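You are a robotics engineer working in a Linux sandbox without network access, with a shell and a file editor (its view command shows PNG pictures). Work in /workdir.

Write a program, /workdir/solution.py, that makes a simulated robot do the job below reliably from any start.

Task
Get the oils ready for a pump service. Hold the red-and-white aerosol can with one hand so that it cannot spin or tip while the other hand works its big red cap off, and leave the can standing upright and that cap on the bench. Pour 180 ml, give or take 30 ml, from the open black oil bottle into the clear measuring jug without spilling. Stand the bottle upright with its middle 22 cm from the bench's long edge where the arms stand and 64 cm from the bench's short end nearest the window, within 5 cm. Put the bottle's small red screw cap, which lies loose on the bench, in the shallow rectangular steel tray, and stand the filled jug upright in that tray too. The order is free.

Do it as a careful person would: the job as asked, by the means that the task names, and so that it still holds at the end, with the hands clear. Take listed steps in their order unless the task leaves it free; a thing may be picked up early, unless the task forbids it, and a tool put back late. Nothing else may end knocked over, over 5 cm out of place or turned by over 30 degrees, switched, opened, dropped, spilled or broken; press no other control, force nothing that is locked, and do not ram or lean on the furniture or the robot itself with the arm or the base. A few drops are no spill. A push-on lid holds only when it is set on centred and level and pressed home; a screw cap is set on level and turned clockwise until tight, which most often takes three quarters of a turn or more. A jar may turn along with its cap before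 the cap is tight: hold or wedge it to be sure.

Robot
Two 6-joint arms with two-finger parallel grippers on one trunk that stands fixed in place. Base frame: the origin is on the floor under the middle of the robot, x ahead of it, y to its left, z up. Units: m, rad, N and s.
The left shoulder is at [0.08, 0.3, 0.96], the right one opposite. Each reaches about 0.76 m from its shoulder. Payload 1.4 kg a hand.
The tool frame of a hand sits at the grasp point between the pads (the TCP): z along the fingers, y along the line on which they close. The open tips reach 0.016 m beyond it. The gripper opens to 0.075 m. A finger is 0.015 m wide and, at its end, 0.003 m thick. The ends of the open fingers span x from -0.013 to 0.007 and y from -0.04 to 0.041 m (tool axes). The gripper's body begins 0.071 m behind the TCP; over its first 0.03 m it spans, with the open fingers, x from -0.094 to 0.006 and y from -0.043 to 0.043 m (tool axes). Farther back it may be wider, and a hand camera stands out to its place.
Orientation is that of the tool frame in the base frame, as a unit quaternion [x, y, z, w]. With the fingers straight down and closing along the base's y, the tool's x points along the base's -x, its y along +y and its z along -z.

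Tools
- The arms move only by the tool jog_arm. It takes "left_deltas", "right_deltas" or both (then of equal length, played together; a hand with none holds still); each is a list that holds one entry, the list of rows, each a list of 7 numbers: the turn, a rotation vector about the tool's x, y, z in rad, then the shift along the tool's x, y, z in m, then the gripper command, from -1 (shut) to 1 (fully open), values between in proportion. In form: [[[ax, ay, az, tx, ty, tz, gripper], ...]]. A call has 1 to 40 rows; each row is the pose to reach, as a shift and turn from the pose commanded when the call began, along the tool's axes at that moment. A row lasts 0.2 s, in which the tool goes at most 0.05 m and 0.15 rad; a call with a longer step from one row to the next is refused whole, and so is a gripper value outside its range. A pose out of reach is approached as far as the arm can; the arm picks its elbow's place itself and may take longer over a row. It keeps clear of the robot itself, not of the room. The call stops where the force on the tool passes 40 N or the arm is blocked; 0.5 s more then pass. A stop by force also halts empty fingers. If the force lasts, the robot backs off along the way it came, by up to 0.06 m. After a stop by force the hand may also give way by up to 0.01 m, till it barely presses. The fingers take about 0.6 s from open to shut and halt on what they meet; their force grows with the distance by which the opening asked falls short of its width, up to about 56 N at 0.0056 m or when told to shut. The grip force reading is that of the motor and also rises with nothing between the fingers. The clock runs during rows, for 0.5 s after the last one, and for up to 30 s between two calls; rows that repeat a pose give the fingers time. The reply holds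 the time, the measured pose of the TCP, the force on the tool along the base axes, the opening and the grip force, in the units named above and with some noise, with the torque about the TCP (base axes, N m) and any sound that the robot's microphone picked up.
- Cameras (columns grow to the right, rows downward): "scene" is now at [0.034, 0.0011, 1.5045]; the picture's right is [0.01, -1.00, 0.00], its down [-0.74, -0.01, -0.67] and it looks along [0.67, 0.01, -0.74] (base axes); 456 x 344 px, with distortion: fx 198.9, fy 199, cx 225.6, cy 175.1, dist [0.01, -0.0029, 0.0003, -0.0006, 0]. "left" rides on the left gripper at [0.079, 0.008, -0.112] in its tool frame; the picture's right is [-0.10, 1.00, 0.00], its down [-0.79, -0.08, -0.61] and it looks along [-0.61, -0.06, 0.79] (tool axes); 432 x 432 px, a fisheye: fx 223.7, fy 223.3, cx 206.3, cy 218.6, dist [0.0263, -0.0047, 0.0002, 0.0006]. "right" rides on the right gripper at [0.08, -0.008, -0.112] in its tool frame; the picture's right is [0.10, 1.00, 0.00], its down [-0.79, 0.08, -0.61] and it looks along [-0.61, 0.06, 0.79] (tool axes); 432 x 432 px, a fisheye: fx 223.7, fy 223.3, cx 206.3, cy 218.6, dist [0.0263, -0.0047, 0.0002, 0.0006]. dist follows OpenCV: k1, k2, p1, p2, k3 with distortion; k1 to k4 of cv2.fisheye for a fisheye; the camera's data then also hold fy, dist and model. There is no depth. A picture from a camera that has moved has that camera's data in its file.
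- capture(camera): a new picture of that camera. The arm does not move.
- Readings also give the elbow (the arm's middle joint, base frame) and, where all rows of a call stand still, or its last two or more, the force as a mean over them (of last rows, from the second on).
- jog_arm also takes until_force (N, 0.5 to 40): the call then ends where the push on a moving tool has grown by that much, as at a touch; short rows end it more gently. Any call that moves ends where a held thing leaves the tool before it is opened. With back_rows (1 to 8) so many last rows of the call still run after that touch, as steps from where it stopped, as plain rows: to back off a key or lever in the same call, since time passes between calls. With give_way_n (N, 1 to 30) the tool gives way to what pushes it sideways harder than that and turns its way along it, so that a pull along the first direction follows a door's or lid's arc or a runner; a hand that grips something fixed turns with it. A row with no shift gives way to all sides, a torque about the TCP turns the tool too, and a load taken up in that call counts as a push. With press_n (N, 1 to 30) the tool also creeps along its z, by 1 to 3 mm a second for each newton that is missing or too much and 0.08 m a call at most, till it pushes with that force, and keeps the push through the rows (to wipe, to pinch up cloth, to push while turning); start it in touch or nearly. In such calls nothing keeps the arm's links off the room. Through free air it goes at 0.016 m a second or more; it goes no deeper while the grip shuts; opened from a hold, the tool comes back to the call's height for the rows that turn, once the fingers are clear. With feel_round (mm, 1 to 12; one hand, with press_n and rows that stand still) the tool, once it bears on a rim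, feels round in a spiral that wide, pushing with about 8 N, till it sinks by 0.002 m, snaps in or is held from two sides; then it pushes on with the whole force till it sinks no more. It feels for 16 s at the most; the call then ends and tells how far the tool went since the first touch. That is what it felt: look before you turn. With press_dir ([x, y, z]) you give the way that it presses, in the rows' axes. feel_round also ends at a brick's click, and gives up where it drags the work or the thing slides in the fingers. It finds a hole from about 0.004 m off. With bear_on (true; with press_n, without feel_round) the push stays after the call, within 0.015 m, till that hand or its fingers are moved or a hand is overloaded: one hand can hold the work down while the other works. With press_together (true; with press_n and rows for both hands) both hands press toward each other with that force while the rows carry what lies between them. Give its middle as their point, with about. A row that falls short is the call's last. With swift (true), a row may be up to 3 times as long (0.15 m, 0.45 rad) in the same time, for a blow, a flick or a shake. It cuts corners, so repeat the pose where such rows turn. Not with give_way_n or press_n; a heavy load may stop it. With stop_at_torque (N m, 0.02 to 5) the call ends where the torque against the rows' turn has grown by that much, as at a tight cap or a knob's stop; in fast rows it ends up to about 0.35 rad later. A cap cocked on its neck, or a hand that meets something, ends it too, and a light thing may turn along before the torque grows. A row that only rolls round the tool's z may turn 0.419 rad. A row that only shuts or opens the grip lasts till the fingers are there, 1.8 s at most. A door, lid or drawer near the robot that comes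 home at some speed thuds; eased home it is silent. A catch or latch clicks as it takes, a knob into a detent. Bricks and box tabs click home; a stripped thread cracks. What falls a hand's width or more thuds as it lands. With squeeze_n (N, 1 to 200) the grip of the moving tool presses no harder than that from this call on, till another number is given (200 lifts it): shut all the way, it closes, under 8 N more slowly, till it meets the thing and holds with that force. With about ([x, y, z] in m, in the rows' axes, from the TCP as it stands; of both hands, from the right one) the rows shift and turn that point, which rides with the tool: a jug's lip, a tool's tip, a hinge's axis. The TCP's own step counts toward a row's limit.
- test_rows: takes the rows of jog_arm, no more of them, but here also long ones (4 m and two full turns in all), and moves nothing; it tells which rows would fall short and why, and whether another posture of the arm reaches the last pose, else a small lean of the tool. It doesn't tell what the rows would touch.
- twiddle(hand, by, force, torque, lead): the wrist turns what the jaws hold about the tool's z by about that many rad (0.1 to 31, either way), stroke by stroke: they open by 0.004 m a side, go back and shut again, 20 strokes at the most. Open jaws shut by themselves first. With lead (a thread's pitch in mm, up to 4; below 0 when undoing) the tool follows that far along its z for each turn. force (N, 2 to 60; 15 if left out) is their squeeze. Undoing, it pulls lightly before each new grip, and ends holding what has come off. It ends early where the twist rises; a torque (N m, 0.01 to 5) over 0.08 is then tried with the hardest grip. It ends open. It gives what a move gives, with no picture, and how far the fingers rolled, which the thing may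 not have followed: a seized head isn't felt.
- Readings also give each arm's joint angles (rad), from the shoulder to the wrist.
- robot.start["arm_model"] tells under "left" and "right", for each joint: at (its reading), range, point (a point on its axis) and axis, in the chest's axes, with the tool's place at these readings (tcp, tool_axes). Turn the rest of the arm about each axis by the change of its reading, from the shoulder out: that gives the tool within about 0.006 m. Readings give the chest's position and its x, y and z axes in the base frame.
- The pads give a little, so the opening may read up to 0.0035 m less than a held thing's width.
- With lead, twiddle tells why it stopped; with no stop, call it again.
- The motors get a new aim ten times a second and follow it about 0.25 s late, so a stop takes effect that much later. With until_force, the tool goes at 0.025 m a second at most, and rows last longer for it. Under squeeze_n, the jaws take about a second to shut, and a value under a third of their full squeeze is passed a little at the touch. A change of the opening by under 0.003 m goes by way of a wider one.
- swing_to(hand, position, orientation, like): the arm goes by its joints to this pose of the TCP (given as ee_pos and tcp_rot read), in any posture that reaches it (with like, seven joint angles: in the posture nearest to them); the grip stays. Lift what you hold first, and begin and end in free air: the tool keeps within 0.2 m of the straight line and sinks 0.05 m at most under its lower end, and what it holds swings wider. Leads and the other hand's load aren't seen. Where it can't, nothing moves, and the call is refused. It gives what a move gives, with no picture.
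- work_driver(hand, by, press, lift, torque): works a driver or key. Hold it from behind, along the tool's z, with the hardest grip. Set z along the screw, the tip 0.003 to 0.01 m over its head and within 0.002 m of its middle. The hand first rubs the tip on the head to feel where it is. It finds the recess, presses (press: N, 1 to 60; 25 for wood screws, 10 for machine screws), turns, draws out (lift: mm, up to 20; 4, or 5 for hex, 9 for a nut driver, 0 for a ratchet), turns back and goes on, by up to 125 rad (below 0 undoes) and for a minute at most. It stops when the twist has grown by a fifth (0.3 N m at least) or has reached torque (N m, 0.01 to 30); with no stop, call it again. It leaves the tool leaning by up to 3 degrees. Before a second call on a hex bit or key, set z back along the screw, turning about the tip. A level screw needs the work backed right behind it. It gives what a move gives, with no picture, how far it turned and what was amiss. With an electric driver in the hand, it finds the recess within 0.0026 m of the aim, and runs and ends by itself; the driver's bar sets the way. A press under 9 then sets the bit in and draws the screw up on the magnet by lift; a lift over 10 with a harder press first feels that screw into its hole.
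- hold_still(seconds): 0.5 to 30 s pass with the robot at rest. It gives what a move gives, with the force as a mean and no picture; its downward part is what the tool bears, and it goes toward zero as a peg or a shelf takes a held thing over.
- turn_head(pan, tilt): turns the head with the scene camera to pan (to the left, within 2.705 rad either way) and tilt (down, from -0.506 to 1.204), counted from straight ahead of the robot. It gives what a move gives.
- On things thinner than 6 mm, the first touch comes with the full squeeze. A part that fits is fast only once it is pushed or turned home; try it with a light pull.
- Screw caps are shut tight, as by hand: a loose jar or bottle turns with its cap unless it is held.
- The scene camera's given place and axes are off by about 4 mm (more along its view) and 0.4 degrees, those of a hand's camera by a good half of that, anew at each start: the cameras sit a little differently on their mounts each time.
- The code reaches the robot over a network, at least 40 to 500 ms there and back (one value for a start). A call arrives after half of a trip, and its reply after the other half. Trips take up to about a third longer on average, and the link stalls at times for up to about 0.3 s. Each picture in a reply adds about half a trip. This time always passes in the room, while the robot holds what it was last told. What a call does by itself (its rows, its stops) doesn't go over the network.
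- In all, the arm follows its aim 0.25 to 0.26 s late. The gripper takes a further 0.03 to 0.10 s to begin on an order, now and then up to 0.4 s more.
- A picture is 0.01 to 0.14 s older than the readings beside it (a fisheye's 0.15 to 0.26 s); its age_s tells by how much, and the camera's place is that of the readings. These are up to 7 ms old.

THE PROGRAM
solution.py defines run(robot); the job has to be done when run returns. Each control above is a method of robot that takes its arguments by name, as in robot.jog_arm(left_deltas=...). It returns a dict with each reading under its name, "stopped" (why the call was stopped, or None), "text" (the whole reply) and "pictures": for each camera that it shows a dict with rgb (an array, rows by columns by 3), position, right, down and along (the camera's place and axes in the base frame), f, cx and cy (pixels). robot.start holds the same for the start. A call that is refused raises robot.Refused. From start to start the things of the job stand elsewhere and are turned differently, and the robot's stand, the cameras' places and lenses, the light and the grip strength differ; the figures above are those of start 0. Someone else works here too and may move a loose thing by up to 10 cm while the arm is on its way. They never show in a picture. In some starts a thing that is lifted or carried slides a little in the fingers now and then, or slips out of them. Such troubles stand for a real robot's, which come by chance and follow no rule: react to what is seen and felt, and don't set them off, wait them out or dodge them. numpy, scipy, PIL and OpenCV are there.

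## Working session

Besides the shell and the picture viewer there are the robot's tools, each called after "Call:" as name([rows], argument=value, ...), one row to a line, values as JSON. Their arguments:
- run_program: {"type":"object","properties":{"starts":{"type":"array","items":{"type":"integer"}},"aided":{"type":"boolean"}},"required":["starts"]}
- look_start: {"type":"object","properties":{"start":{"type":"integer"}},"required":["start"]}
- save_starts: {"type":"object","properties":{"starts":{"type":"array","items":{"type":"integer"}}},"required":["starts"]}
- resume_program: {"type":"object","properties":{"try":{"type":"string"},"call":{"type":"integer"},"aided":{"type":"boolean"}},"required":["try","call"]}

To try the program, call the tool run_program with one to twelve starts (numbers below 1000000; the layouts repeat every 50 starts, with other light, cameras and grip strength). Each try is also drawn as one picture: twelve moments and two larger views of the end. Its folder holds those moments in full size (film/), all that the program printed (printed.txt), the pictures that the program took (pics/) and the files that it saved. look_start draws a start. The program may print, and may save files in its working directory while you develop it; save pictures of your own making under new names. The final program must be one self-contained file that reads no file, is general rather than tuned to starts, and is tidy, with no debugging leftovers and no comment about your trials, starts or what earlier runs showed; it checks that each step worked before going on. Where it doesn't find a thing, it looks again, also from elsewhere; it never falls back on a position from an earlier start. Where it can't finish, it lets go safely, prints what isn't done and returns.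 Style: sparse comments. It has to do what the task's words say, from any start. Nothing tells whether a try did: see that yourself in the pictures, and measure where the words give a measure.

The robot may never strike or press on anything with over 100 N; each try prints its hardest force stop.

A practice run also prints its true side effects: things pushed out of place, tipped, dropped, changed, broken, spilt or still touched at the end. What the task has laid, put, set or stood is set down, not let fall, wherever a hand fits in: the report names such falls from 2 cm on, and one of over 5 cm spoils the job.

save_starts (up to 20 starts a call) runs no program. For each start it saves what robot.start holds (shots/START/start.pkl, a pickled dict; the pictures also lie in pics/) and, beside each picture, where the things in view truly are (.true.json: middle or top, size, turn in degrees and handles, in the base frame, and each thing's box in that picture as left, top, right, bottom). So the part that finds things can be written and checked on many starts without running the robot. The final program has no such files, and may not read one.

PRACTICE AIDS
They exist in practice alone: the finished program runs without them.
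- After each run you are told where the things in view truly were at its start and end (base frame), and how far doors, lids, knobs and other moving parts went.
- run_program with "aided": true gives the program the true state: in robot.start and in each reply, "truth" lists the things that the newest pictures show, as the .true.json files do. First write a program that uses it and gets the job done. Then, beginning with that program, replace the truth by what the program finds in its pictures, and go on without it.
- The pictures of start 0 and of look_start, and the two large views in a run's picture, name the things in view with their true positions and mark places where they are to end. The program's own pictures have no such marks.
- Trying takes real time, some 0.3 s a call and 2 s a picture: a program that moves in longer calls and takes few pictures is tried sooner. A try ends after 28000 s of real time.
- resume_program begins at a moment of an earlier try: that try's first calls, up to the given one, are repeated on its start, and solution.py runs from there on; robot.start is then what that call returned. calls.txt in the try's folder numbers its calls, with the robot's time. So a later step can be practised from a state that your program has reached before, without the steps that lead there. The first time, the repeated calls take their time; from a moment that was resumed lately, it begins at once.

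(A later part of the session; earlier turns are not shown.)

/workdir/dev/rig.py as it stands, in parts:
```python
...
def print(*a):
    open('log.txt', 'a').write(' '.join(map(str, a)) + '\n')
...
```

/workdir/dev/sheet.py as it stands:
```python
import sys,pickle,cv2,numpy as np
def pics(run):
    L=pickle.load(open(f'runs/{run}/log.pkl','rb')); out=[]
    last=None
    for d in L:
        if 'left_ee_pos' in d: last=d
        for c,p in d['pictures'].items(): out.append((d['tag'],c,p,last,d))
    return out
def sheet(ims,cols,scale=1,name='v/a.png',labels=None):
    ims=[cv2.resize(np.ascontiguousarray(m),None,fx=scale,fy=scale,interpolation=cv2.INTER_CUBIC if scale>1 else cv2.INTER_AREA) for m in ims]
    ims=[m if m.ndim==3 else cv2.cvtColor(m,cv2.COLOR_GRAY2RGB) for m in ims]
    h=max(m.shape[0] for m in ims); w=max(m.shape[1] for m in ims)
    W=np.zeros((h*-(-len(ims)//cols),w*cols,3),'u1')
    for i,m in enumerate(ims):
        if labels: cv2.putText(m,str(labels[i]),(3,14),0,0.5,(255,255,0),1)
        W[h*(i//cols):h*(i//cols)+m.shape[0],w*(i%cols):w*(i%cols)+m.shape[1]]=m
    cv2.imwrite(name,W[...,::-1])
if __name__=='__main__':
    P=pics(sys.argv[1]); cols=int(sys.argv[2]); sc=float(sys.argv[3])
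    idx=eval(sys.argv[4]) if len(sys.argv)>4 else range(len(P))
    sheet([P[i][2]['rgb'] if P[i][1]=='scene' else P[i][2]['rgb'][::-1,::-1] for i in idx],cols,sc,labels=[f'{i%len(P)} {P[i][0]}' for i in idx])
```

Call:
run_program(starts=[40,41,42,43,44,45,46,47,48,49], aided=false)

```text
start 40: the program ran to its end; ended at 683 s after 411 calls; force stops 0; side effects: none; picture: runs/037_start40/film.png
truly, at the start (base frame, m): penetrating oil can middle [0.331, -0.226, 0.861], turned 141.0 degrees; motor oil bottle middle [0.458, -0.156, 0.891], turned -178.0 degrees; measuring jug middle [0.442, 0.03, 0.852], turned -12.0 degrees; front strip of the bench top [0.415, -0.14, 0.78], turned -90.0 degrees; lid middle [0.4, -0.08, 0.791], turned -90.0 degrees; steel parts tray middle [0.411, 0.252, 0.791], turned -62.0 degrees; steel parts tray top [0.411, 0.252, 0.782], turned -62.0 degrees; lid middle [0.331, -0.226, 0.933], turned 141.0 degrees; 24 mm spanner middle [0.58, -0.472, 0.787], turned -88.0 degrees; short T-spanner middle [0.644, 0.41, 0.786], turned 18.0 degrees; clutch rotor middle [0.525, 0.575, 0.84], turned to -0.0 degrees (shut 0.0, open 360.0); stripped engine middle [0.551, 0.597, 0.844], turned -90.0 degrees; primer bulb middle [0.495, 0.638, 0.873], slid to -0.0 (shut 0.0, open 0.006); loose clutch middle [0.746, 0.221, 0.785], turned -90.0 degrees; choke lever middle [0.537, 0.671, 0.893], turned to 0.0 degrees (shut 0.0, open 60.0); clutch drum middle [0.793, 0.364, 0.825], turned to 0.0 degrees (shut 0.0, open 360.0)
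truly, at the end (base frame, m): penetrating oil can middle [0.329, -0.225, 0.861], turned 140.0 degrees; motor oil bottle middle [0.517, -0.221, 0.891], turned -127.0 degrees; measuring jug middle [0.407, 0.285, 0.854], turned 30.0 degrees; front strip of the bench top [0.415, -0.14, 0.78], turned -90.0 degrees; lid middle [0.438, 0.202, 0.792], turned -120.0 degrees; steel parts tray middle [0.411, 0.252, 0.791], turned -63.0 degrees; steel parts tray top [0.411, 0.252, 0.782], turned -63.0 degrees; primer bulb middle [0.495, 0.638, 0.873], slid to -0.0 (shut 0.0, open 0.006); choke lever middle [0.537, 0.671, 0.893], turned to 0.0 degrees (shut 0.0, open 60.0); clutch rotor middle [0.525, 0.575, 0.84], turned to -0.0 degrees (shut 0.0, open 360.0); stripped engine middle [0.551, 0.597, 0.844], turned -90.0 degrees
truly, parts that move: clutch rotor turns from 0 (shut) to 360 (open) degrees: -0 at the start, -0 to -0 on the way, -0 at the end; primer bulb slides from 0 (shut) to 6 (open) mm: -0 at the start, -0 to -0 on the way, -0 at the end; choke lever turns from 0 (shut) to 60 (open) degrees: 0 at the start, 0 to 0 on the way, 0 at the end; clutch drum turns from 0 (shut) to 360 (open) degrees: 0 at the start, 0 to 0 on the way, 0 at the end; clutch rotor turns from 0 (shut) to 360 (open) degrees: -0 at the start, -0 to -0 on the way, -0 at the end; clutch rotor turns from 0 (shut) to 360 (open) degrees: 0 at the start, 0 to 0 on the way, 0 at the end
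The jug holds about 200 ml.

start 41: the program ran to its end; ended at 960 s after 535 calls; force stops 0; side effects: none; picture: runs/037_start41/film.png
truly, at the start (base frame, m): penetrating oil can middle [0.523, -0.389, 0.861], turned 18.0 degrees; motor oil bottle middle [0.511, -0.132, 0.891], turned 106.0 degrees; measuring jug middle [0.52, 0.065, 0.852], turned -90.0 degrees; front strip of the bench top [0.465, -0.09, 0.78], turned -90.0 degrees; lid middle [0.45, -0.03, 0.791], turned -90.0 degrees; steel parts tray middle [0.417, 0.264, 0.791], turned 93.0 degrees; steel parts tray top [0.417, 0.264, 0.782], turned 93.0 degrees; lid middle [0.523, -0.389, 0.933], turned 18.0 degrees; short T-spanner middle [0.694, 0.46, 0.786], turned 18.0 degrees; 24 mm spanner middle [0.63, -0.422, 0.787], turned -88.0 degrees; clutch rotor middle [0.575, 0.625, 0.84], turned to -0.0 degrees (shut 0.0, open 360.0); stripped engine middle [0.601, 0.647, 0.844], turned -90.0 degrees; loose clutch middle [0.796, 0.271, 0.785], turned -90.0 degrees; primer bulb middle [0.545, 0.688, 0.873], slid to -0.0 (shut 0.0, open 0.006)
truly, at the end (base frame, m): penetrating oil can middle [0.513, -0.387, 0.861], turned 17.0 degrees; motor oil bottle middle [0.549, -0.177, 0.891], turned 157.0 degrees; measuring jug middle [0.428, 0.237, 0.854], turned 22.0 degrees; front strip of the bench top [0.465, -0.09, 0.78], turned -90.0 degrees; lid middle [0.415, 0.306, 0.792], turned -60.0 degrees; steel parts tray middle [0.417, 0.264, 0.791], turned 93.0 degrees; primer bulb middle [0.545, 0.688, 0.873], slid to -0.0 (shut 0.0, open 0.006)
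truly, parts that move: clutch rotor turns from 0 (shut) to 360 (open) degrees: -0 at the start, -0 to -0 on the way, -0 at the end; primer bulb slides from 0 (shut) to 6 (open) mm: -0 at the start, -0 to -0 on the way, -0 at the end; clutch drum turns from 0 (shut) to 360 (open) degrees: 0 at the start, 0 to 0 on the way, 0 at the end
The jug holds about 177 ml.

start 42: the program ran to its end; ended at 664 s after 422 calls; force stops 0; side effects: none; picture: runs/037_start42/film.png
truly, at the start (base frame, m): penetrating oil can middle [0.537, -0.329, 0.861], turned 180.0 degrees; motor oil bottle middle [0.611, -0.001, 0.891], turned -164.0 degrees; measuring jug middle [0.568, 0.135, 0.852], turned 175.0 degrees; front strip of the bench top [0.515, -0.04, 0.78], turned -90.0 degrees; lid middle [0.5, 0.02, 0.791], turned -90.0 degrees; steel parts tray middle [0.673, 0.295, 0.791], turned -4.0 degrees; steel parts tray top [0.673, 0.295, 0.782], turned -4.0 degrees; lid middle [0.537, -0.329, 0.933], turned 180.0 degrees; 24 mm spanner middle [0.68, -0.372, 0.787], turned -88.0 degrees; short T-spanner middle [0.744, 0.51, 0.786], turned 18.0 degrees; clutch rotor middle [0.625, 0.675, 0.84], turned to -0.0 degrees (shut 0.0, open 360.0)
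truly, at the end (base frame, m): penetrating oil can middle [0.522, -0.332, 0.861], turned 177.0 degrees; motor oil bottle middle [0.61, -0.121, 0.891], turned 180.0 degrees; measuring jug middle [0.646, 0.289, 0.854], turned -149.0 degrees; front strip of the bench top [0.515, -0.04, 0.78], turned -90.0 degrees; lid middle [0.594, 0.3, 0.801], turned -93.0 degrees; steel parts tray middle [0.673, 0.295, 0.791], turned -4.0 degrees; steel parts tray top [0.673, 0.295, 0.782], turned -4.0 degrees
truly, parts that move: clutch rotor turns from 0 (shut) to 360 (open) degrees: -0 at the start, -0 to -0 on the way, -0 at the end; clutch drum turns from 0 (shut) to 360 (open) degrees: 0 at the start, 0 to 0 on the way, 0 at the end; primer bulb slides from 0 (shut) to 6 (open) mm: -0 at the start, -0 to -0 on the way, -0 at the end; clutch rotor turns from 0 (shut) to 360 (open) degrees: -0 at the start, -0 to -0 on the way, -0 at the end; clutch rotor turns from 0 (shut) to 360 (open) degrees: 0 at the start, 0 to 0 on the way, 0 at the end
The jug holds about 179 ml.

start 43: the program ran to its end; ended at 607 s after 350 calls; force stops 0; side effects: none; picture: runs/037_start43/film.png
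truly, at the start (base frame, m): penetrating oil can middle [0.473, -0.366, 0.861], turned -143.0 degrees; motor oil bottle middle [0.619, -0.158, 0.891], turned -174.0 degrees; measuring jug middle [0.616, 0.063, 0.852], turned 3.0 degrees; front strip of the bench top [0.515, -0.14, 0.78], turned -90.0 degrees; lid middle [0.5, -0.08, 0.791], turned -90.0 degrees; steel parts tray middle [0.524, 0.232, 0.791], turned -10.0 degrees; steel parts tray top [0.524, 0.232, 0.782], turned -10.0 degrees; lid middle [0.473, -0.366, 0.933], turned -143.0 degrees; clutch rotor middle [0.625, 0.575, 0.84], turned to -0.0 degrees (shut 0.0, open 360.0); short T-spanner middle [0.744, 0.41, 0.786], turned 18.0 degrees; primer bulb middle [0.595, 0.638, 0.873], slid to -0.0 (shut 0.0, open 0.006); stripped engine middle [0.651, 0.597, 0.844], turned -90.0 degrees; 24 mm spanner middle [0.68, -0.472, 0.787], turned -88.0 degrees; choke lever middle [0.637, 0.671, 0.893], turned to 0.0 degrees (shut 0.0, open 60.0)
truly, at the end (base frame, m): penetrating oil can middle [0.473, -0.364, 0.861], turned -143.0 degrees; motor oil bottle middle [0.608, -0.229, 0.891], turned 150.0 degrees; measuring jug middle [0.508, 0.234, 0.854], turned -29.0 degrees; front strip of the bench top [0.515, -0.14, 0.78], turned -90.0 degrees; lid middle [0.576, 0.222, 0.792], turned -67.0 degrees; steel parts tray middle [0.524, 0.232, 0.791], turned -10.0 degrees; steel parts tray top [0.524, 0.232, 0.782], turned -10.0 degrees
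truly, parts that move: clutch rotor turns from 0 (shut) to 360 (open) degrees: -0 at the start, -0 to -0 on the way, -0 at the end; primer bulb slides from 0 (shut) to 6 (open) mm: -0 at the start, -0 to -0 on the way, -0 at the end; choke lever turns from 0 (shut) to 60 (open) degrees: 0 at the start, 0 to 0 on the way, 0 at the end; clutch drum turns from 0 (shut) to 360 (open) degrees: 0 at the start, 0 to 0 on the way, 0 at the end; clutch rotor turns from 0 (shut) to 360 (open) degrees: -0 at the start, -0 to -0 on the way, -0 at the end; clutch rotor turns from 0 (shut) to 360 (open) degrees: 0 at the start, 0 to 0 on the way, 0 at the end
The jug holds about 175 ml.

start 44: the program ran to its end; ended at 983 s after 437 calls; force stops 0; side effects: lubricant tipped; lubricant was pushed out of place; picture: runs/037_start44/film.png
truly, at the start (base frame, m): penetrating oil can middle [0.455, -0.274, 0.861], turned 159.0 degrees; motor oil bottle middle [0.48, -0.141, 0.891], turned 143.0 degrees; measuring jug middle [0.457, 0.219, 0.852], turned 170.0 degrees; front strip of the bench top [0.465, -0.04, 0.78], turned -90.0 degrees; lid middle [0.45, 0.02, 0.791], turned -90.0 degrees; steel parts tray middle [0.437, 0.408, 0.791], turned 156.0 degrees; steel parts tray top [0.437, 0.408, 0.782], turned 156.0 degrees; lid middle [0.455, -0.274, 0.933], turned 159.0 degrees; 24 mm spanner middle [0.63, -0.372, 0.787], turned -88.0 degrees; short T-spanner middle [0.694, 0.51, 0.786], turned 18.0 degrees
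truly, at the end (base frame, m): penetrating oil can middle [0.398, -0.144, 0.813], turned -1.0 degrees; motor oil bottle middle [0.559, -0.121, 0.891], turned 142.0 degrees; measuring jug middle [0.406, 0.43, 0.854], turned 124.0 degrees; front strip of the bench top [0.465, -0.04, 0.78], turned -90.0 degrees; lid middle [0.485, 0.389, 0.792], turned -112.0 degrees; steel parts tray middle [0.437, 0.408, 0.791], turned 157.0 degrees; steel parts tray top [0.437, 0.408, 0.782], turned 157.0 degrees; primer bulb middle [0.545, 0.738, 0.873], slid to -0.0 (shut 0.0, open 0.006)
truly, parts that move: primer bulb slides from 0 (shut) to 6 (open) mm: -0 at the start, -0 to -0 on the way, -0 at the end; clutch rotor turns from 0 (shut) to 360 (open) degrees: -0 at the start, -0 to -0 on the way, -0 at the end; choke lever turns from 0 (shut) to 60 (open) degrees: 0 at the start, 0 to 0 on the way, 0 at the end; clutch rotor turns from 0 (shut) to 360 (open) degrees: -0 at the start, -0 to -0 on the way, -0 at the end; clutch drum turns from 0 (shut) to 360 (open) degrees: 0 at the start, 0 to 0 on the way, 0 at the end; clutch rotor turns from 0 (shut) to 360 (open) degrees: 0 at the start, 0 to 0 on the way, 0 at the end
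Not done: taking the cap off the can.
Not seen standing in its place at the end: the can.
The jug holds about 171 ml.

start 45: the program ran to its end; ended at 927 s after 499 calls; force stops 0; side effects: none; picture: runs/037_start45/film.png
truly, at the start (base frame, m): penetrating oil can middle [0.56, -0.383, 0.861], turned 91.0 degrees; motor oil bottle middle [0.654, -0.108, 0.891], turned -9.0 degrees; measuring jug middle [0.591, 0.106, 0.852], turned 26.0 degrees; front strip of the bench top [0.515, -0.09, 0.78], turned -90.0 degrees; lid middle [0.5, -0.03, 0.791], turned -90.0 degrees; steel parts tray middle [0.478, 0.311, 0.791], turned 22.0 degrees; steel parts tray top [0.478, 0.311, 0.782], turned 22.0 degrees; lid middle [0.56, -0.383, 0.933], turned 91.0 degrees; short T-spanner middle [0.744, 0.46, 0.786], turned 18.0 degrees; 24 mm spanner middle [0.68, -0.422, 0.787], turned -88.0 degrees; clutch rotor middle [0.625, 0.625, 0.84], turned to -0.0 degrees (shut 0.0, open 360.0); stripped engine middle [0.651, 0.647, 0.844], turned -90.0 degrees; primer bulb middle [0.595, 0.688, 0.873], slid to -0.0 (shut 0.0, open 0.006)
truly, at the end (base frame, m): penetrating oil can middle [0.553, -0.386, 0.861], turned 94.0 degrees; motor oil bottle middle [0.604, -0.178, 0.891], turned 0.0 degrees; measuring jug middle [0.516, 0.334, 0.854], turned 57.0 degrees; front strip of the bench top [0.515, -0.09, 0.78], turned -90.0 degrees; lid middle [0.43, 0.285, 0.792], turned -83.0 degrees; steel parts tray middle [0.478, 0.311, 0.791], turned 22.0 degrees; steel parts tray top [0.478, 0.311, 0.782], turned 22.0 degrees
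truly, parts that move: clutch rotor turns from 0 (shut) to 360 (open) degrees: -0 at the start, -0 to -0 on the way, -0 at the end; primer bulb slides from 0 (shut) to 6 (open) mm: -0 at the start, -0 to -0 on the way, -0 at the end; choke lever turns from 0 (shut) to 60 (open) degrees: 0 at the start, 0 to 0 on the way, 0 at the end; clutch drum turns from 0 (shut) to 360 (open) degrees: 0 at the start, 0 to 0 on the way, 0 at the end
The jug holds about 179 ml.

start 46: the program ran to its end; ended at 621 s after 382 calls; force stops 0; side effects: none; picture: runs/037_start46/film.png
truly, at the start (base frame, m): penetrating oil can middle [0.495, -0.346, 0.861], turned 126.0 degrees; motor oil bottle middle [0.41, -0.188, 0.891], turned -175.0 degrees; measuring jug middle [0.555, 0.079, 0.852], turned 90.0 degrees; front strip of the bench top [0.465, -0.09, 0.78], turned -90.0 degrees; lid middle [0.45, -0.03, 0.791], turned -90.0 degrees; steel parts tray middle [0.468, 0.284, 0.791], turned -90.0 degrees; steel parts tray top [0.468, 0.284, 0.782], turned -90.0 degrees; lid middle [0.495, -0.346, 0.933], turned 126.0 degrees; 24 mm spanner middle [0.63, -0.422, 0.787], turned -88.0 degrees; clutch rotor middle [0.575, 0.625, 0.84], turned to -0.0 degrees (shut 0.0, open 360.0); stripped engine middle [0.601, 0.647, 0.844], turned -90.0 degrees; loose clutch middle [0.796, 0.271, 0.785], turned -90.0 degrees; primer bulb middle [0.545, 0.688, 0.873], slid to -0.0 (shut 0.0, open 0.006)
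truly, at the end (base frame, m): penetrating oil can middle [0.493, -0.347, 0.861], turned 127.0 degrees; motor oil bottle middle [0.551, -0.188, 0.891], turned -179.0 degrees; measuring jug middle [0.455, 0.308, 0.854], turned 179.0 degrees; front strip of the bench top [0.465, -0.09, 0.78], turned -90.0 degrees; lid middle [0.468, 0.226, 0.792], turned 164.0 degrees; steel parts tray middle [0.467, 0.284, 0.791], turned -90.0 degrees; steel parts tray top [0.467, 0.284, 0.782], turned -90.0 degrees; primer bulb middle [0.545, 0.688, 0.873], slid to -0.0 (shut 0.0, open 0.006)
truly, parts that move: clutch rotor turns from 0 (shut) to 360 (open) degrees: -0 at the start, -0 to -0 on the way, -0 at the end; primer bulb slides from 0 (shut) to 6 (open) mm: -0 at the start, -0 to -0 on the way, -0 at the end; clutch drum turns from 0 (shut) to 360 (open) degrees: 0 at the start, 0 to 0 on the way, 0 at the end
The jug holds about 177 ml.

start 47: the program ran to its end; ended at 652 s after 386 calls; force stops 0; side effects: none; picture: runs/037_start47/film.png
truly, at the start (base frame, m): penetrating oil can middle [0.531, -0.309, 0.861], turned 59.0 degrees; motor oil bottle middle [0.512, -0.156, 0.891], turned 82.0 degrees; measuring jug middle [0.6, 0.08, 0.852], turned 92.0 degrees; front strip of the bench top [0.515, -0.04, 0.78], turned -90.0 degrees; lid middle [0.5, 0.02, 0.791], turned -90.0 degrees; steel parts tray middle [0.478, 0.362, 0.791], turned -178.0 degrees; steel parts tray top [0.478, 0.362, 0.782], turned -178.0 degrees; lid middle [0.531, -0.309, 0.933], turned 59.0 degrees; 24 mm spanner middle [0.68, -0.372, 0.787], turned -88.0 degrees; short T-spanner middle [0.744, 0.51, 0.786], turned 18.0 degrees; clutch rotor middle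 [0.625, 0.675, 0.84], turned to -0.0 degrees (shut 0.0, open 360.0)
truly, at the end (base frame, m): penetrating oil can middle [0.526, -0.309, 0.861], turned 54.0 degrees; motor oil bottle middle [0.595, -0.135, 0.891], turned 151.0 degrees; measuring jug middle [0.493, 0.355, 0.854], turned -155.0 degrees; front strip of the bench top [0.515, -0.04, 0.78], turned -90.0 degrees; lid middle [0.418, 0.357, 0.792], turned -104.0 degrees; steel parts tray middle [0.478, 0.362, 0.791], turned -178.0 degrees; steel parts tray top [0.478, 0.362, 0.782], turned -178.0 degrees
truly, parts that move: clutch rotor turns from 0 (shut) to 360 (open) degrees: -0 at the start, -0 to -0 on the way, -0 at the end; primer bulb slides from 0 (shut) to 6 (open) mm: -0 at the start, -0 to -0 on the way, -0 at the end; clutch drum turns from 0 (shut) to 360 (open) degrees: 0 at the start, 0 to 0 on the way, 0 at the end
The jug holds about 177 ml.

start 48: the program ran to its end; ended at 709 s after 354 calls; force stops 0; side effects: none; picture: runs/037_start48/film.png
truly, at the start (base frame, m): penetrating oil can middle [0.537, -0.168, 0.861], turned -163.0 degrees; motor oil bottle middle [0.376, -0.131, 0.891], turned -167.0 degrees; measuring jug middle [0.511, 0.057, 0.852], turned -88.0 degrees; front strip of the bench top [0.415, -0.09, 0.78], turned -90.0 degrees; lid middle [0.4, -0.03, 0.791], turned -90.0 degrees; steel parts tray middle [0.564, 0.266, 0.791], turned 168.0 degrees; steel parts tray top [0.564, 0.266, 0.782], turned 168.0 degrees; lid middle [0.537, -0.168, 0.933], turned -163.0 degrees; 24 mm spanner middle [0.58, -0.422, 0.787], turned -88.0 degrees; short T-spanner middle [0.644, 0.46, 0.786], turned 18.0 degrees; clutch rotor middle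 [0.525, 0.625, 0.84], turned to -0.0 degrees (shut 0.0, open 360.0); loose clutch middle [0.746, 0.271, 0.785], turned -90.0 degrees; stripped engine middle [0.551, 0.647, 0.844], turned -90.0 degrees; clutch drum middle [0.793, 0.414, 0.825], turned to 0.0 degrees (shut 0.0, open 360.0); long T-spanner middle [0.802, -0.064, 0.796], turned 16.0 degrees; small screwdriver middle [0.695, -0.001, 0.786], turned 162.0 degrees
truly, at the end (base frame, m): penetrating oil can middle [0.563, -0.155, 0.861], turned -163.0 degrees; motor oil bottle middle [0.5, -0.188, 0.891], turned 149.0 degrees; measuring jug middle [0.612, 0.255, 0.854], turned -17.0 degrees; front strip of the bench top [0.415, -0.09, 0.78], turned -90.0 degrees; lid middle [0.505, 0.278, 0.792], turned -45.0 degrees; steel parts tray middle [0.564, 0.266, 0.791], turned 168.0 degrees; steel parts tray top [0.564, 0.266, 0.782], turned 168.0 degrees; primer bulb middle [0.495, 0.688, 0.873], slid to -0.0 (shut 0.0, open 0.006); choke lever middle [0.537, 0.721, 0.893], turned to 0.0 degrees (shut 0.0, open 60.0); clutch rotor middle [0.525, 0.625, 0.84], turned to -0.0 degrees (shut 0.0, open 360.0); stripped engine middle [0.551, 0.647, 0.844], turned -90.0 degrees
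truly, parts that move: clutch rotor turns from 0 (shut) to 360 (open) degrees: -0 at the start, -0 to -0 on the way, -0 at the end; clutch drum turns from 0 (shut) to 360 (open) degrees: 0 at the start, 0 to 0 on the way, 0 at the end; choke lever turns from 0 (shut) to 60 (open) degrees: 0 at the start, 0 to 0 on the way, 0 at the end; primer bulb slides from 0 (shut) to 6 (open) mm: -0 at the start, -0 to -0 on the way, -0 at the end; clutch rotor turns from 0 (shut) to 360 (open) degrees: -0 at the start, -0 to -0 on the way, -0 at the end; clutch rotor turns from 0 (shut) to 360 (open) degrees: 0 at the start, 0 to 0 on the way, 0 at the end
The jug holds about 184 ml.

start 49: the program ran to its end; ended at 805 s after 381 calls; force stops 0; side effects: none; picture: runs/037_start49/film.png
truly, at the start (base frame, m): penetrating oil can middle [0.456, -0.258, 0.861], turned 11.0 degrees; motor oil bottle middle [0.661, -0.186, 0.891], turned 42.0 degrees; measuring jug middle [0.454, 0.043, 0.852], turned 175.0 degrees; front strip of the bench top [0.515, -0.14, 0.78], turned -90.0 degrees; lid middle [0.5, -0.08, 0.791], turned -90.0 degrees; steel parts tray middle [0.606, 0.22, 0.791], turned 10.0 degrees; steel parts tray top [0.606, 0.22, 0.782], turned 10.0 degrees; lid middle [0.456, -0.258, 0.933], turned 11.0 degrees; clutch rotor middle [0.625, 0.575, 0.84], turned to -0.0 degrees (shut 0.0, open 360.0); short T-spanner middle [0.744, 0.41, 0.786], turned 18.0 degrees; primer bulb middle [0.595, 0.638, 0.873], slid to -0.0 (shut 0.0, open 0.006); stripped engine middle [0.651, 0.597, 0.844], turned -90.0 degrees; 24 mm spanner middle [0.68, -0.472, 0.787], turned -88.0 degrees; choke lever middle [0.637, 0.671, 0.893], turned to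 0.0 degrees (shut 0.0, open 60.0)
truly, at the end (base frame, m): penetrating oil can middle [0.453, -0.259, 0.861], turned 11.0 degrees; motor oil bottle middle [0.61, -0.229, 0.891], turned 67.0 degrees; measuring jug middle [0.616, 0.209, 0.854], turned -136.0 degrees; front strip of the bench top [0.515, -0.14, 0.78], turned -90.0 degrees; lid middle [0.548, 0.205, 0.792], turned -94.0 degrees; steel parts tray middle [0.606, 0.22, 0.791], turned 9.0 degrees; steel parts tray top [0.606, 0.22, 0.782], turned 9.0 degrees
truly, parts that move: clutch rotor turns from 0 (shut) to 360 (open) degrees: -0 at the start, -0 to -0 on the way, -0 at the end; primer bulb slides from 0 (shut) to 6 (open) mm: -0 at the start, -0 to -0 on the way, -0 at the end; choke lever turns from 0 (shut) to 60 (open) degrees: 0 at the start, 0 to 0 on the way, 0 at the end; clutch drum turns from 0 (shut) to 360 (open) degrees: 0 at the start, 0 to 0 on the way, 0 at the end; clutch rotor turns from 0 (shut) to 360 (open) degrees: -0 at the start, -0 to -0 on the way, -0 at the end; clutch rotor turns from 0 (shut) to 360 (open) degrees: 0 at the start, 0 to 0 on the way, 0 at the end
The jug holds about 180 ml.
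```

View /workdir/runs/037_start44/film.png

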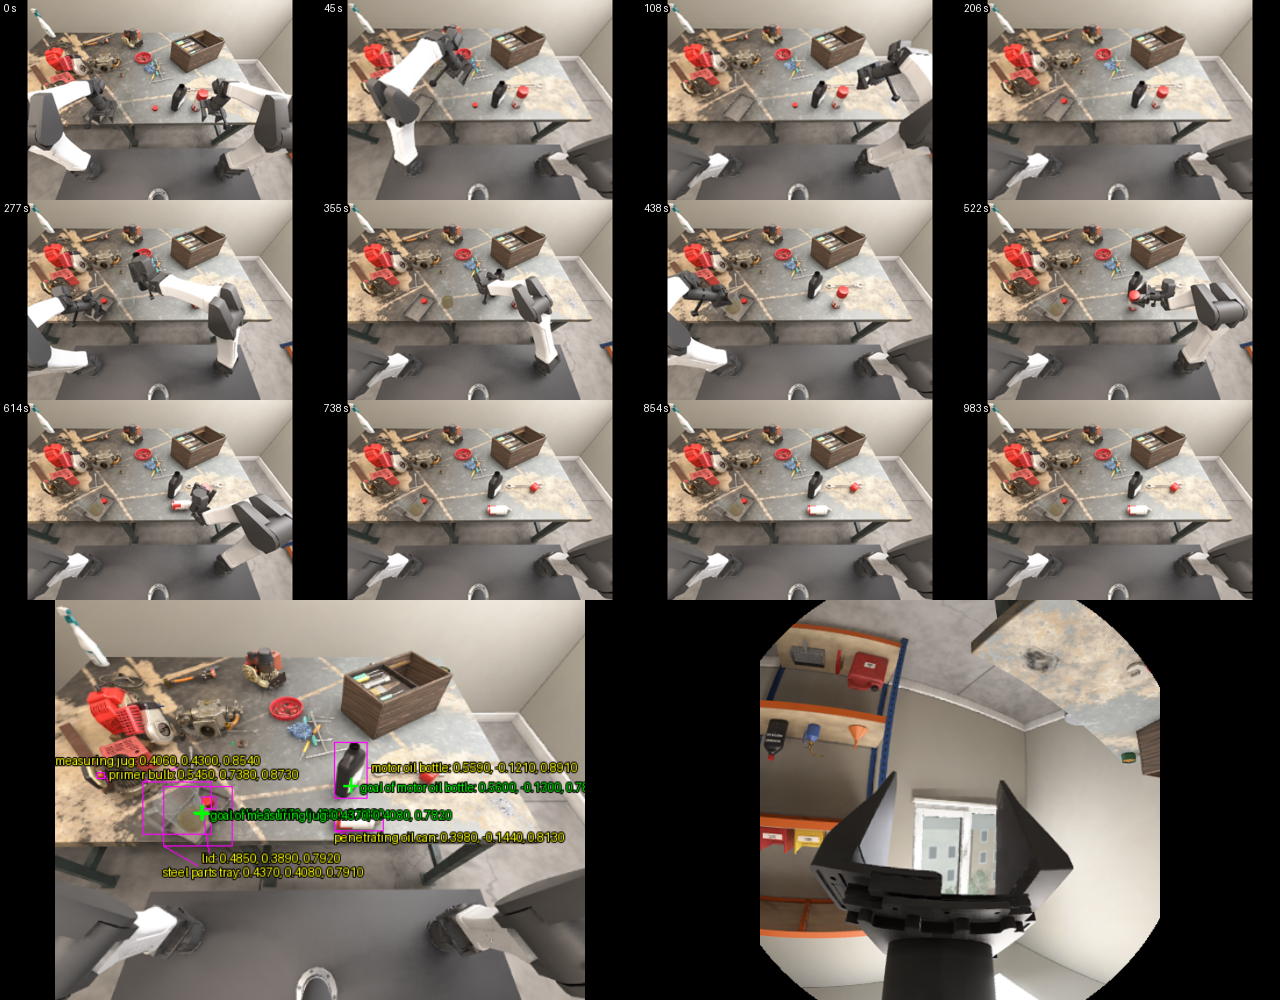

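View /workdir/runs/037_start42/film.png

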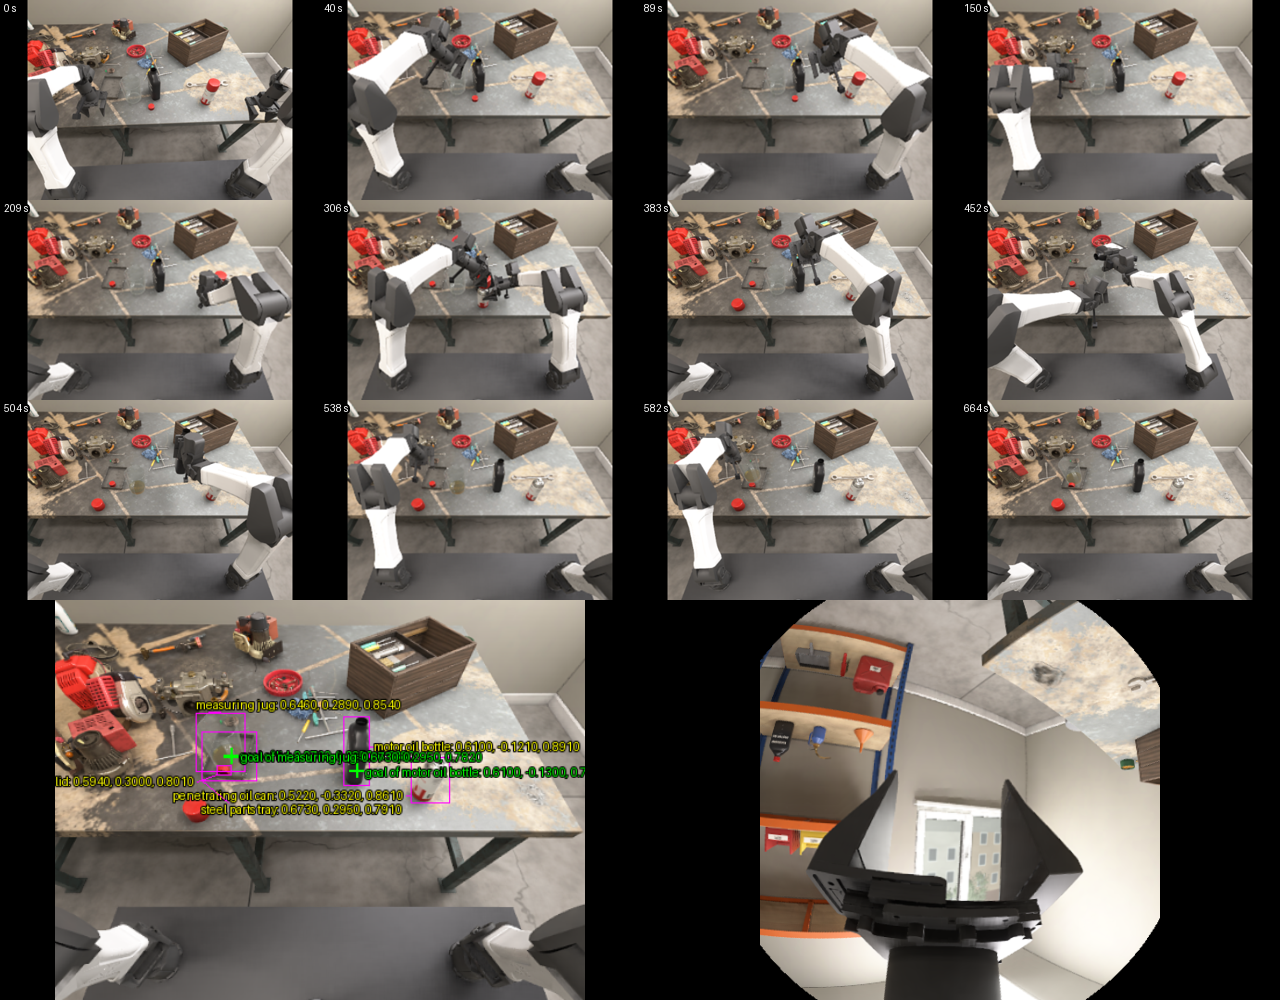

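```bash
cd /workdir; ls runs/037_start44 runs/037_start44/film; ls runs/037_start44/pics | wc -l; head -c 1500 runs/037_start44/calls.txt
```

```text
runs/037_start44:
calls.txt
film
film.png
pics
printed.txt
solution.py

runs/037_start44/film:
00_0s.png
01_45s.png
02_108s.png
03_206s.png
04_277s.png
05_355s.png
06_438s.png
07_522s.png
08_614s.png
09_738s.png
10_854s.png
11_983s.png
258
1 3.7 s jog_arm
2 9.0 s jog_arm
3 12.8 s jog_arm
4 18.0 s jog_arm
5 19.6 s turn_head
6 20.9 s hold_still
7 21.2 s capture
8 22.9 s turn_head
9 24.2 s hold_still
10 24.5 s capture
11 24.9 s capture
12 25.3 s capture
13 36.3 s jog_arm
14 37.3 s jog_arm
15 37.6 s capture
16 45.4 s jog_arm
17 46.4 s jog_arm
18 46.7 s capture
19 53.3 s jog_arm
20 54.3 s jog_arm
21 54.6 s capture
22 61.3 s jog_arm
23 62.3 s jog_arm
24 62.6 s capture
25 71.0 s jog_arm
26 76.9 s jog_arm
27 77.9 s jog_arm
28 78.1 s capture
29 86.6 s jog_arm
30 87.5 s jog_arm
31 87.8 s capture
32 93.0 s jog_arm
33 94.0 s jog_arm
34 94.3 s capture
35 102.0 s jog_arm
36 107.6 s jog_arm
37 108.6 s jog_arm
38 108.9 s capture
39 115.9 s jog_arm
40 125.0 s jog_arm
41 126.0 s jog_arm
42 126.3 s capture
43 135.4 s jog_arm
44 140.8 s jog_arm
45 141.8 s jog_arm
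46 142.0 s capture
47 145.8 s capture
48 148.5 s jog_arm
49 149.5 s jog_arm
50 149.8 s capture
51 150.9 s jog_arm
52 152.8 s jog_arm
53 153.7 s jog_arm
54 154.0 s capture
55 156.0 s jog_arm
56 157.8 s jog_arm
57 159.8 s jog_arm
58 161.2 s jog_arm
59 162.4 s jog_arm
60 167.9 s jog_arm
61 173.0 s jog_arm
62 174.2 s jog_arm
63 175.4 s jog_arm
64 176.6 s jog_arm
65 176.8 s capture
66 177.8 s capture
67 178.7 s capture
68 180.0 s jog_arm
69 181.2 s jog_arm
70 182.6 s jog_arm
71 184.2 s jog_arm
72 185.6 s jog_arm
73 187.4 s jog_arm
74 189.4 s jog_arm
75 190.4 s swing_to
76 193.4 s jog_arm
77 194.4 s jog_arm
78 194.7 s capture
79 205.9 s jog_arm
80 206.8 s swing_to
81 207.8 s sw
```

```bash
cd /workdir; cat dev/sh.py | head -40; python - <<'E'
import re
for run in ('037_start44','037_start42'):
    calls=[l.split() for l in open(f'runs/{run}/calls.txt')]
    import glob,os
    pics=sorted(glob.glob(f'runs/{run}/pics/*.png'))
    caps=[c for c in calls if c[3]=='capture']
    print(run,len(pics),len(caps))
    off=len(pics)-len(caps)
    print(' '.join(f"{i+off}:{os.path.basename(pics[i+off])[4:5]}@{float(c[1]):.0f}" for i,c in enumerate(caps) if float(c[1])>(470 if '44' in run else 130)))
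E
```

```text
import sys,pickle,cv2,numpy as np
sys.path.insert(0,'/workdir/dev')
from sheet import sheet
def load(run): return pickle.load(open(f'/workdir/runs/{run}/log.pkl','rb'))
def views(run): return [e for e in load(run) if e['kind']=='view']
def up(e,im=None):
    im=e['picture']['rgb'] if im is None else im
    return im if e['camera']=='scene' else im[::-1,::-1]
if __name__=='__main__':
    V=views(sys.argv[1]); idx=eval(sys.argv[4]) if len(sys.argv)>4 else range(len(V))
    sheet([up(V[i]) for i in idx],int(sys.argv[2]),float(sys.argv[3]),labels=[f"{i%len(V)} {V[i]['tag']}" for i in idx])
037_start44 129 126
82:r@472 83:s@475 84:r@489 85:r@498 86:r@508 87:r@521 88:r@522 89:s@522 90:r@528 91:r@529 92:s@530 93:l@548 94:l@554 95:r@613 96:r@614 97:s@614 98:r@657 99:s@660 100:r@665 101:r@675 102:s@685 103:l@693 104:l@699 105:r@718 106:r@728 107:s@738 108:l@746 109:l@752 110:l@765 111:r@780 112:r@790 113:s@800 114:l@808 115:l@814 116:r@834 117:r@844 118:s@854 119:l@862 120:l@868 121:l@887 122:r@903 123:r@914 124:s@923 125:l@931 126:l@937 127:r@959 128:l@975
037_start42 125 122
19:l@135 20:l@154 21:s@155 22:l@155 23:l@168 24:r@186 25:s@188 26:r@198 27:r@203 28:r@212 29:r@235 30:s@237 31:r@250 32:r@256 33:r@265 34:r@275 35:r@275 36:s@275 37:l@292 38:l@297 39:l@317 40:l@317 41:s@318 42:l@321 43:l@321 44:s@322 45:r@352 46:r@352 47:s@353 48:r@381 49:s@383 50:r@396 51:r@400 52:r@408 53:s@409 54:r@415 55:s@415 56:l@430 57:s@432 58:l@438 59:s@438 60:l@438 61:s@447 62:l@447 63:s@452 64:l@452 65:l@455 66:l@456 67:l@457 68:l@458 69:l@459 70:l@460 71:l@461 72:l@462 73:l@463 74:l@464 75:l@465 76:l@466 77:l@467 78:l@468 79:l@469 80:l@470 81:l@471 82:l@472 83:l@473 84:l@474 85:l@475 86:l@476 87:l@477 88:l@478 89:l@479 90:l@480 91:l@484 92:r@504 93:s@504 94:r@505 95:s@505 96:r@510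 97:s@510 98:r@511 99:s@511 100:l@538 101:l@545 102:s@548 103:l@551 104:l@555 105:l@562 106:l@569 107:l@570 108:s@570 109:l@570 110:l@581 111:l@582 112:s@582 113:l@582 114:l@596 115:l@597 116:s@597 117:l@597 118:l@612 119:l@613 120:s@614 121:l@614 122:l@630 123:r@644 124:l@656
```

```bash
cd /workdir; cat dev/src/j_hand.py
```

```text
# ---------------------------------------------------------------- picking up and setting down

WEIGHT = {'can': 3.4, 'open can': 3.3, 'bottle': 4.6, 'jug': 1.45, 'small cap': 0., 'big cap': 0.}
ML_WEIGHT = 0.0086
CARRY = 0.02


def spots_round(centre, radii):
    steps = np.vstack([[0, 0, 0]] + [r * heading(AZIMUTHS[::4]) for r in radii])
    return np.r_[centre[:2], BENCH_Z] + steps, np.linalg.norm(steps, axis=1)


def frames_at(spots, merit, yaws):
    return pose(spots[:, None], turn(2, yaws)).reshape(-1, 4, 4), np.repeat(merit, len(yaws))


def approaches(tools, ways):
    return np.stack([moved(tools, -back * ways) for back in (1, 0.5, 0)] + [moved(tools, 0.04 * UP)], 1)


class Handler(Lookout):
    @property
    def poured(self):
        return millilitres(self.things['jug'].oil) if 'jug' in self.things else 0.

    def weight(self, thing):
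        return WEIGHT[thing.kind] + ML_WEIGHT * self.poured * {'bottle': -1, 'jug': 1}.get(thing.kind, 0)

    def choose_grip(self, thing, grips, sides, need, usable=None, like=None):
        """The best arm and grip with enough clearance; usable tells how well one serves what follows."""
        paths, hand = approaches(thing.frame @ grips.poses, grips.ways @ thing.frame[:3, :3].T), hand_balls(grips.opening)
        scores = np.array([self.space(self.arms[side], thing).rate(side, paths, hand) + grips.merit - 0.01 * i for i, side in enumerate(sides)])
        if like is not None:
            scores -= 0.004 * np.linalg.norm(grips.poses[:, :3, 2] - grips.poses[like, :3, 2], axis=1)
        best = need, None
        for i, k in np.array(np.unravel_index(np.argsort(-scores, None), scores.shape)).T:
            if scores[i, k] <= best[0]:
                break
            score = min(scores[i, k], usable(self.arms[sides[i]], k)) if usable else scores[i, k]
            if score > best[0]:
                best = score, (self.arms[sides[i]], k)
        note('grip', thing.kind, best[0], best[1] and (best[1][0].side, best[1][1]))  #D
        return best[1]

    def pick(self, thing, grips, sides, need, usable=None):
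        for glance in GLANCES:
            self.clear_doubts(thing)
            choice = self.choose_grip(thing, grips, sides, need, usable)
            if choice is None:
                raise Cramped(f'no room to take the {thing.kind}')
            arm, k = choice
            self.park(self.other(arm))
            arm.opening = arm.clearance = grips.opening
            self.overlook(arm, thing.middle, thing.yaw + bearing(grips.poses[k, :3, 2]) + glance)
            choice = self.review(arm, thing) and self.choose_grip(thing, grips, [arm.side], need - 0.003, usable, k)
            if choice and self.reach(arm, thing, grips, choice[1]) and self.lift(arm, thing, grips, choice[1]):
                return arm
            grips = replace(grips, merit=grips.merit - 0.003 * (grips.poses[:, :3, 2] @ grips.poses[k, :3, 2] > 0.97))
        raise Trouble(f'the {thing.kind} is not where it was seen')

    def reach(self, arm, thing, grips, k):
        """Brings the open fingers round a thing; gives up as soon as something is found to have moved."""
        def stage(back):
            return moved(thing.frame @ grips.poses[k], -back * thing.frame[:3, :3] @ grips.ways[k])

        self.travel(arm, stage(1))
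        start = arm.aim
        for back in (0.45, 0):
            if not arm.settle():
                raise Trouble(f'the hand did not get to the {thing.kind}')
            arm.wait(1)
            if not self.confirm(arm, thing):
                arm.slide(start, 0.012)
                return False
            if back:
                arm.slide(stage(1))
            arm.way = grips.ways[k] @ grips.poses[k, :3, :3]
            arm.slide(stage(back))
        if not arm.settle(0.003, 1):
            thing.sure = False
            raise Trouble(f'the hand met something at the {thing.kind}')
        return True

    def lift(self, arm, thing, grips, k):
        """Shuts the fingers and lifts a little. What slides in them is put down again for a better grip."""
        arm.jaws(0.)
        note('closed', thing.kind, arm.width)  #D
        if abs(arm.width - grips.width) > grips.tolerance:
            thing.sure = False
            raise Trouble(f'the fingers missed the {thing.kind}')
        nominal = np.linalg.inv(grips.poses[k])
        arm.held, arm.lost, arm.slid = thing, False, 0.
        arm.hold = moved(nominal, (np.linalg.inv(arm.pose) @ thing.frame - nominal)[:3, 3] * [1, 0, 1])
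        arm.aim = thing.frame @ np.linalg.inv(arm.hold)
        self.heave(arm)
        seen = self.reseat(arm, [arm], 0.003)
        if arm.slid > 0.01 or (thing.kind == 'can' and not seen):
            self.set_down(arm, thing.frame)
        return arm.held is thing

    def heave(self, arm):
        arm.slide(moved(arm.aim, 0.01 * UP), 0.002, load=self.weight(arm.held))
        arm.slide(moved(arm.aim, (CARRY - 0.01) * UP), 0.005)
        arm.settle(0.004, 2)

    def let_go(self, arm):
        arm.held, arm.load = None, 0.
        arm.jaws(arm.clearance)
        way, arm.way = arm.way, None
        arm.aim = moved(arm.aim, np.clip((arm.pose - arm.aim)[2, 3], 0, 0.02) * UP)
        arm.slide(moved(arm.aim, -arm.aim[:3, :3] @ way), 0.012)
        arm.anchor()
        arm.trim = np.zeros(6)

    def place_scores(self, arm, thing, frames, hold, way, opening):
        tools, space = frames @ np.linalg.inv(hold), self.space(arm, thing)
        score = space.rate(arm.side, approaches(tools, tools[:, :3, :3] @ way), hand_balls(opening))
        some = score > -0.02
        score[some] = np.minimum(score[some], 0.16 * score[some].clip(0) + space.gap(apply(frames[some], skin(thing.kind)), 0))
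        return score

    def usable(self, thing, grips, options, bonus):
        """A rating of grips by the best place that each lets the thing be set down in."""
        def rate(arm, k):
            T, (frames, merit) = grips.poses[k], options()
            return (self.place_scores(arm, thing, frames, np.linalg.inv(T), grips.ways[k] @ T[:3, :3], grips.opening) + merit).max() + bonus
        return rate

    def hover(self, arm, goal):
        """Goes to a pose above the place, and tells whether the bench and the held thing are as expected."""
        foot = arm.hold[:3, 3]
        self.travel(arm, goal)
        # A hand that stays above its aim rests on the thing, which must have slid.
        if (arm.pose - arm.aim)[2, 3] > 0.022:
            drop = (arm.pose @ arm.hold)[2, 3] - BENCH_Z
            note('RESTS', drop)  #D
            arm.slip(drop)
            arm.slide(moved(arm.aim, drop * UP))
            return False
        arm.settle(0.002)
        self.reseat(arm, [arm], 0.004)
        return self.review(arm) and np.linalg.norm(arm.hold[:3, 3] - foot) < 0.012

    def bring(self, arm, options):
        """Carries the held thing to just above the best of the frames that options gives with their merits, and gives that frame."""
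        thing = arm.held
        if self.weight(thing) and not arm.load:
            self.heave(arm)
        for _ in range(4):
            frames, merit = options()
            if not len(frames):
                raise Cramped(f'no room to set the {thing.kind} down')
            frame = frames[merit.argmax()]
            note('place', thing.kind, merit.max(), frame[:3, 3])  #D
            tool = frame @ np.linalg.inv(arm.hold)
            high = moved(tool, min(arm.aim[2, 3] - tool[2, 3], 0.17) * UP)
            stops = [high] * int(high[2, 3] > tool[2, 3] + 0.1 and self.space(arm).rate(arm.side, high[None, None], arm.hand())[0] > 0.01)
            rim = (TRAY_H - TRAY_FLOOR) * self.in_tray(replace(thing, at=frame[:3, 3]))
            if all(self.hover(arm, stop) for stop in stops + [moved(tool, (CARRY + rim) * UP)]):
                return frame
            self.clear_doubts()
        raise Trouble(f'the place for the {thing.kind} could not be made sure of')

    def place(self, arm, options):
        def roomy():
            frames, merit = options()
            score = self.place_scores(arm, arm.held, frames, arm.hold, arm.way, arm.clearance)
            return frames[score >= -0.01], (score + merit)[score >= -0.01]

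        frame, tray = self.bring(arm, roomy), self.things['tray']
        into_tray = self.in_tray(replace(arm.held, at=frame[:3, 3]))
        if into_tray:
            find = Sight(self.snap(arm)).refine(tray, 0.006, 0.004)
            note('   tray from above', told(find), find.thing.at - tray.at)  #D
            frame = moved(frame, (find.quality > 1.2 * LEAST['tray']) * np.clip(find.thing.at - tray.at, -0.008, 0.008) * [1, 1, 0])
            arm.slide(moved(frame @ np.linalg.inv(arm.hold), 0.035 * UP))
            arm.settle(0.002, 2)
        self.set_down(arm, frame, 0.011 if into_tray else np.inf)

    def lower(self, arm, frame, most=np.inf):
        """Lowers the held thing onto a frame until it stands, which may be no more than a given height too high."""
        thing, tool = arm.held, frame @ np.linalg.inv(arm.hold)
        arm.slide(moved(tool, 0.012 * UP))
        arm.settle(0.002, 2 * (most == np.inf))
        arm.slide(moved(tool, -0.003 * UP), 0.004)
        arm.wait(3, load=0.)
        self.snap(arm)  #D
        # With its load no longer allowed for, the hand sinks below its aim unless the thing stands.
        while (arm.aim - arm.pose)[2, 3] > 0.004 and (tool - arm.aim)[2, 3] < arm.slid + 0.02:
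            note('DEEPER')  #D
            arm.slide(moved(arm.aim, -0.008 * UP), 0.004)
        if not -0.008 < (arm.pose - arm.aim)[2, 3] < most:
            arm.slide(moved(tool, 0.045 * UP), 0.004, load=self.weight(thing))
            raise Trouble(f'the {thing.kind} did not come to stand')

    def set_down(self, arm, frame, most=np.inf):
        thing = arm.held
        self.lower(arm, frame, most)
        strain = (arm.pose - arm.aim)[2, 3]
        if strain > 0.006:
            arm.slide(moved(arm.aim, (strain - 0.003) * UP), 0.004)
        thing.at, thing.yaw, thing.sure = frame[:3, 3].copy(), bearing(frame[:3, 0]), True
        if frame[2, 2] > 0.999:
            thing.lean, thing.fallen = np.zeros(3), False
        if thing.kind == 'jug':
            self.favour_turn(0.5)
        self.let_go(arm)
        self.snap(arm)  #D

    def free_places(self, thing, arm):
        """Bare spots on the bench within an arm's reach, out of the way of all that is still to be done."""
        others = self.standing(thing) + [self.things['can']]
        ys = [other.at[1] for other in others]
        spots = grid(self.edge + np.arange(0.06, 0.3, 0.03), np.arange(min(ys) - 0.1, max(ys) + 0.05, 0.03), [BENCH_Z])
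        space = Space(others + self.clutter, self.other(arm).balls())
        room = np.minimum(space.gap(spots[:, None], CAN_R), np.linalg.norm(spots - self.goal, axis=1) - 0.13)
        bench, _ = self.bench_map()
        contrast = cv2.dilate(np.abs(blur(bench, 1) - blur(bench, 12)), cv2.getStructuringElement(cv2.MORPH_ELLIPSE, (41, 41)))
        room -= 0.3 * np.maximum(sample(contrast, ((spots - PLANE[0, 0]) / RES)[:, [1, 0]]) - 0.25, 0)
        room -= np.array([self.in_tray(replace(thing, at=spot)) for spot in spots])
        room -= 2 * np.maximum(np.linalg.norm((spots - BASE[arm.side])[:, :2], axis=1) - 0.55, 0)
        room -= 0.7 * np.maximum(spots[:, 1] - 0.1, 0) * (thing.kind != 'big cap')
        best = np.argsort(-room)[:32]
        return frames_at(spots[best], 0.4 * (np.minimum(room[best], 0.1) - 0.1), AZIMUTHS[::2])

    def recover(self):
        """Takes note of what has slipped out of a hand, and takes the empty hands away."""
        for arm in self.arms.values():
            if arm.held is not None and not arm.gripping:
                thing, frame = arm.held, arm.pose @ arm.hold
                thing.at, thing.yaw, thing.sure = np.r_[frame[:2, 3], BENCH_Z], bearing(frame[:3, 0]), False
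                thing.lean, thing.fallen = np.zeros(3), True
                if thing.kind == 'jug':
                    self.favour_turn(0.1)
                arm.held, arm.load = None, 0.
                arm.resync()
        for arm in self.arms.values():
            if arm.held is None and arm.way is not None:
                self.let_go(arm)
        for arm in self.arms.values():
            if arm.held is None:
                self.park(arm)
            arm.anchor()
```

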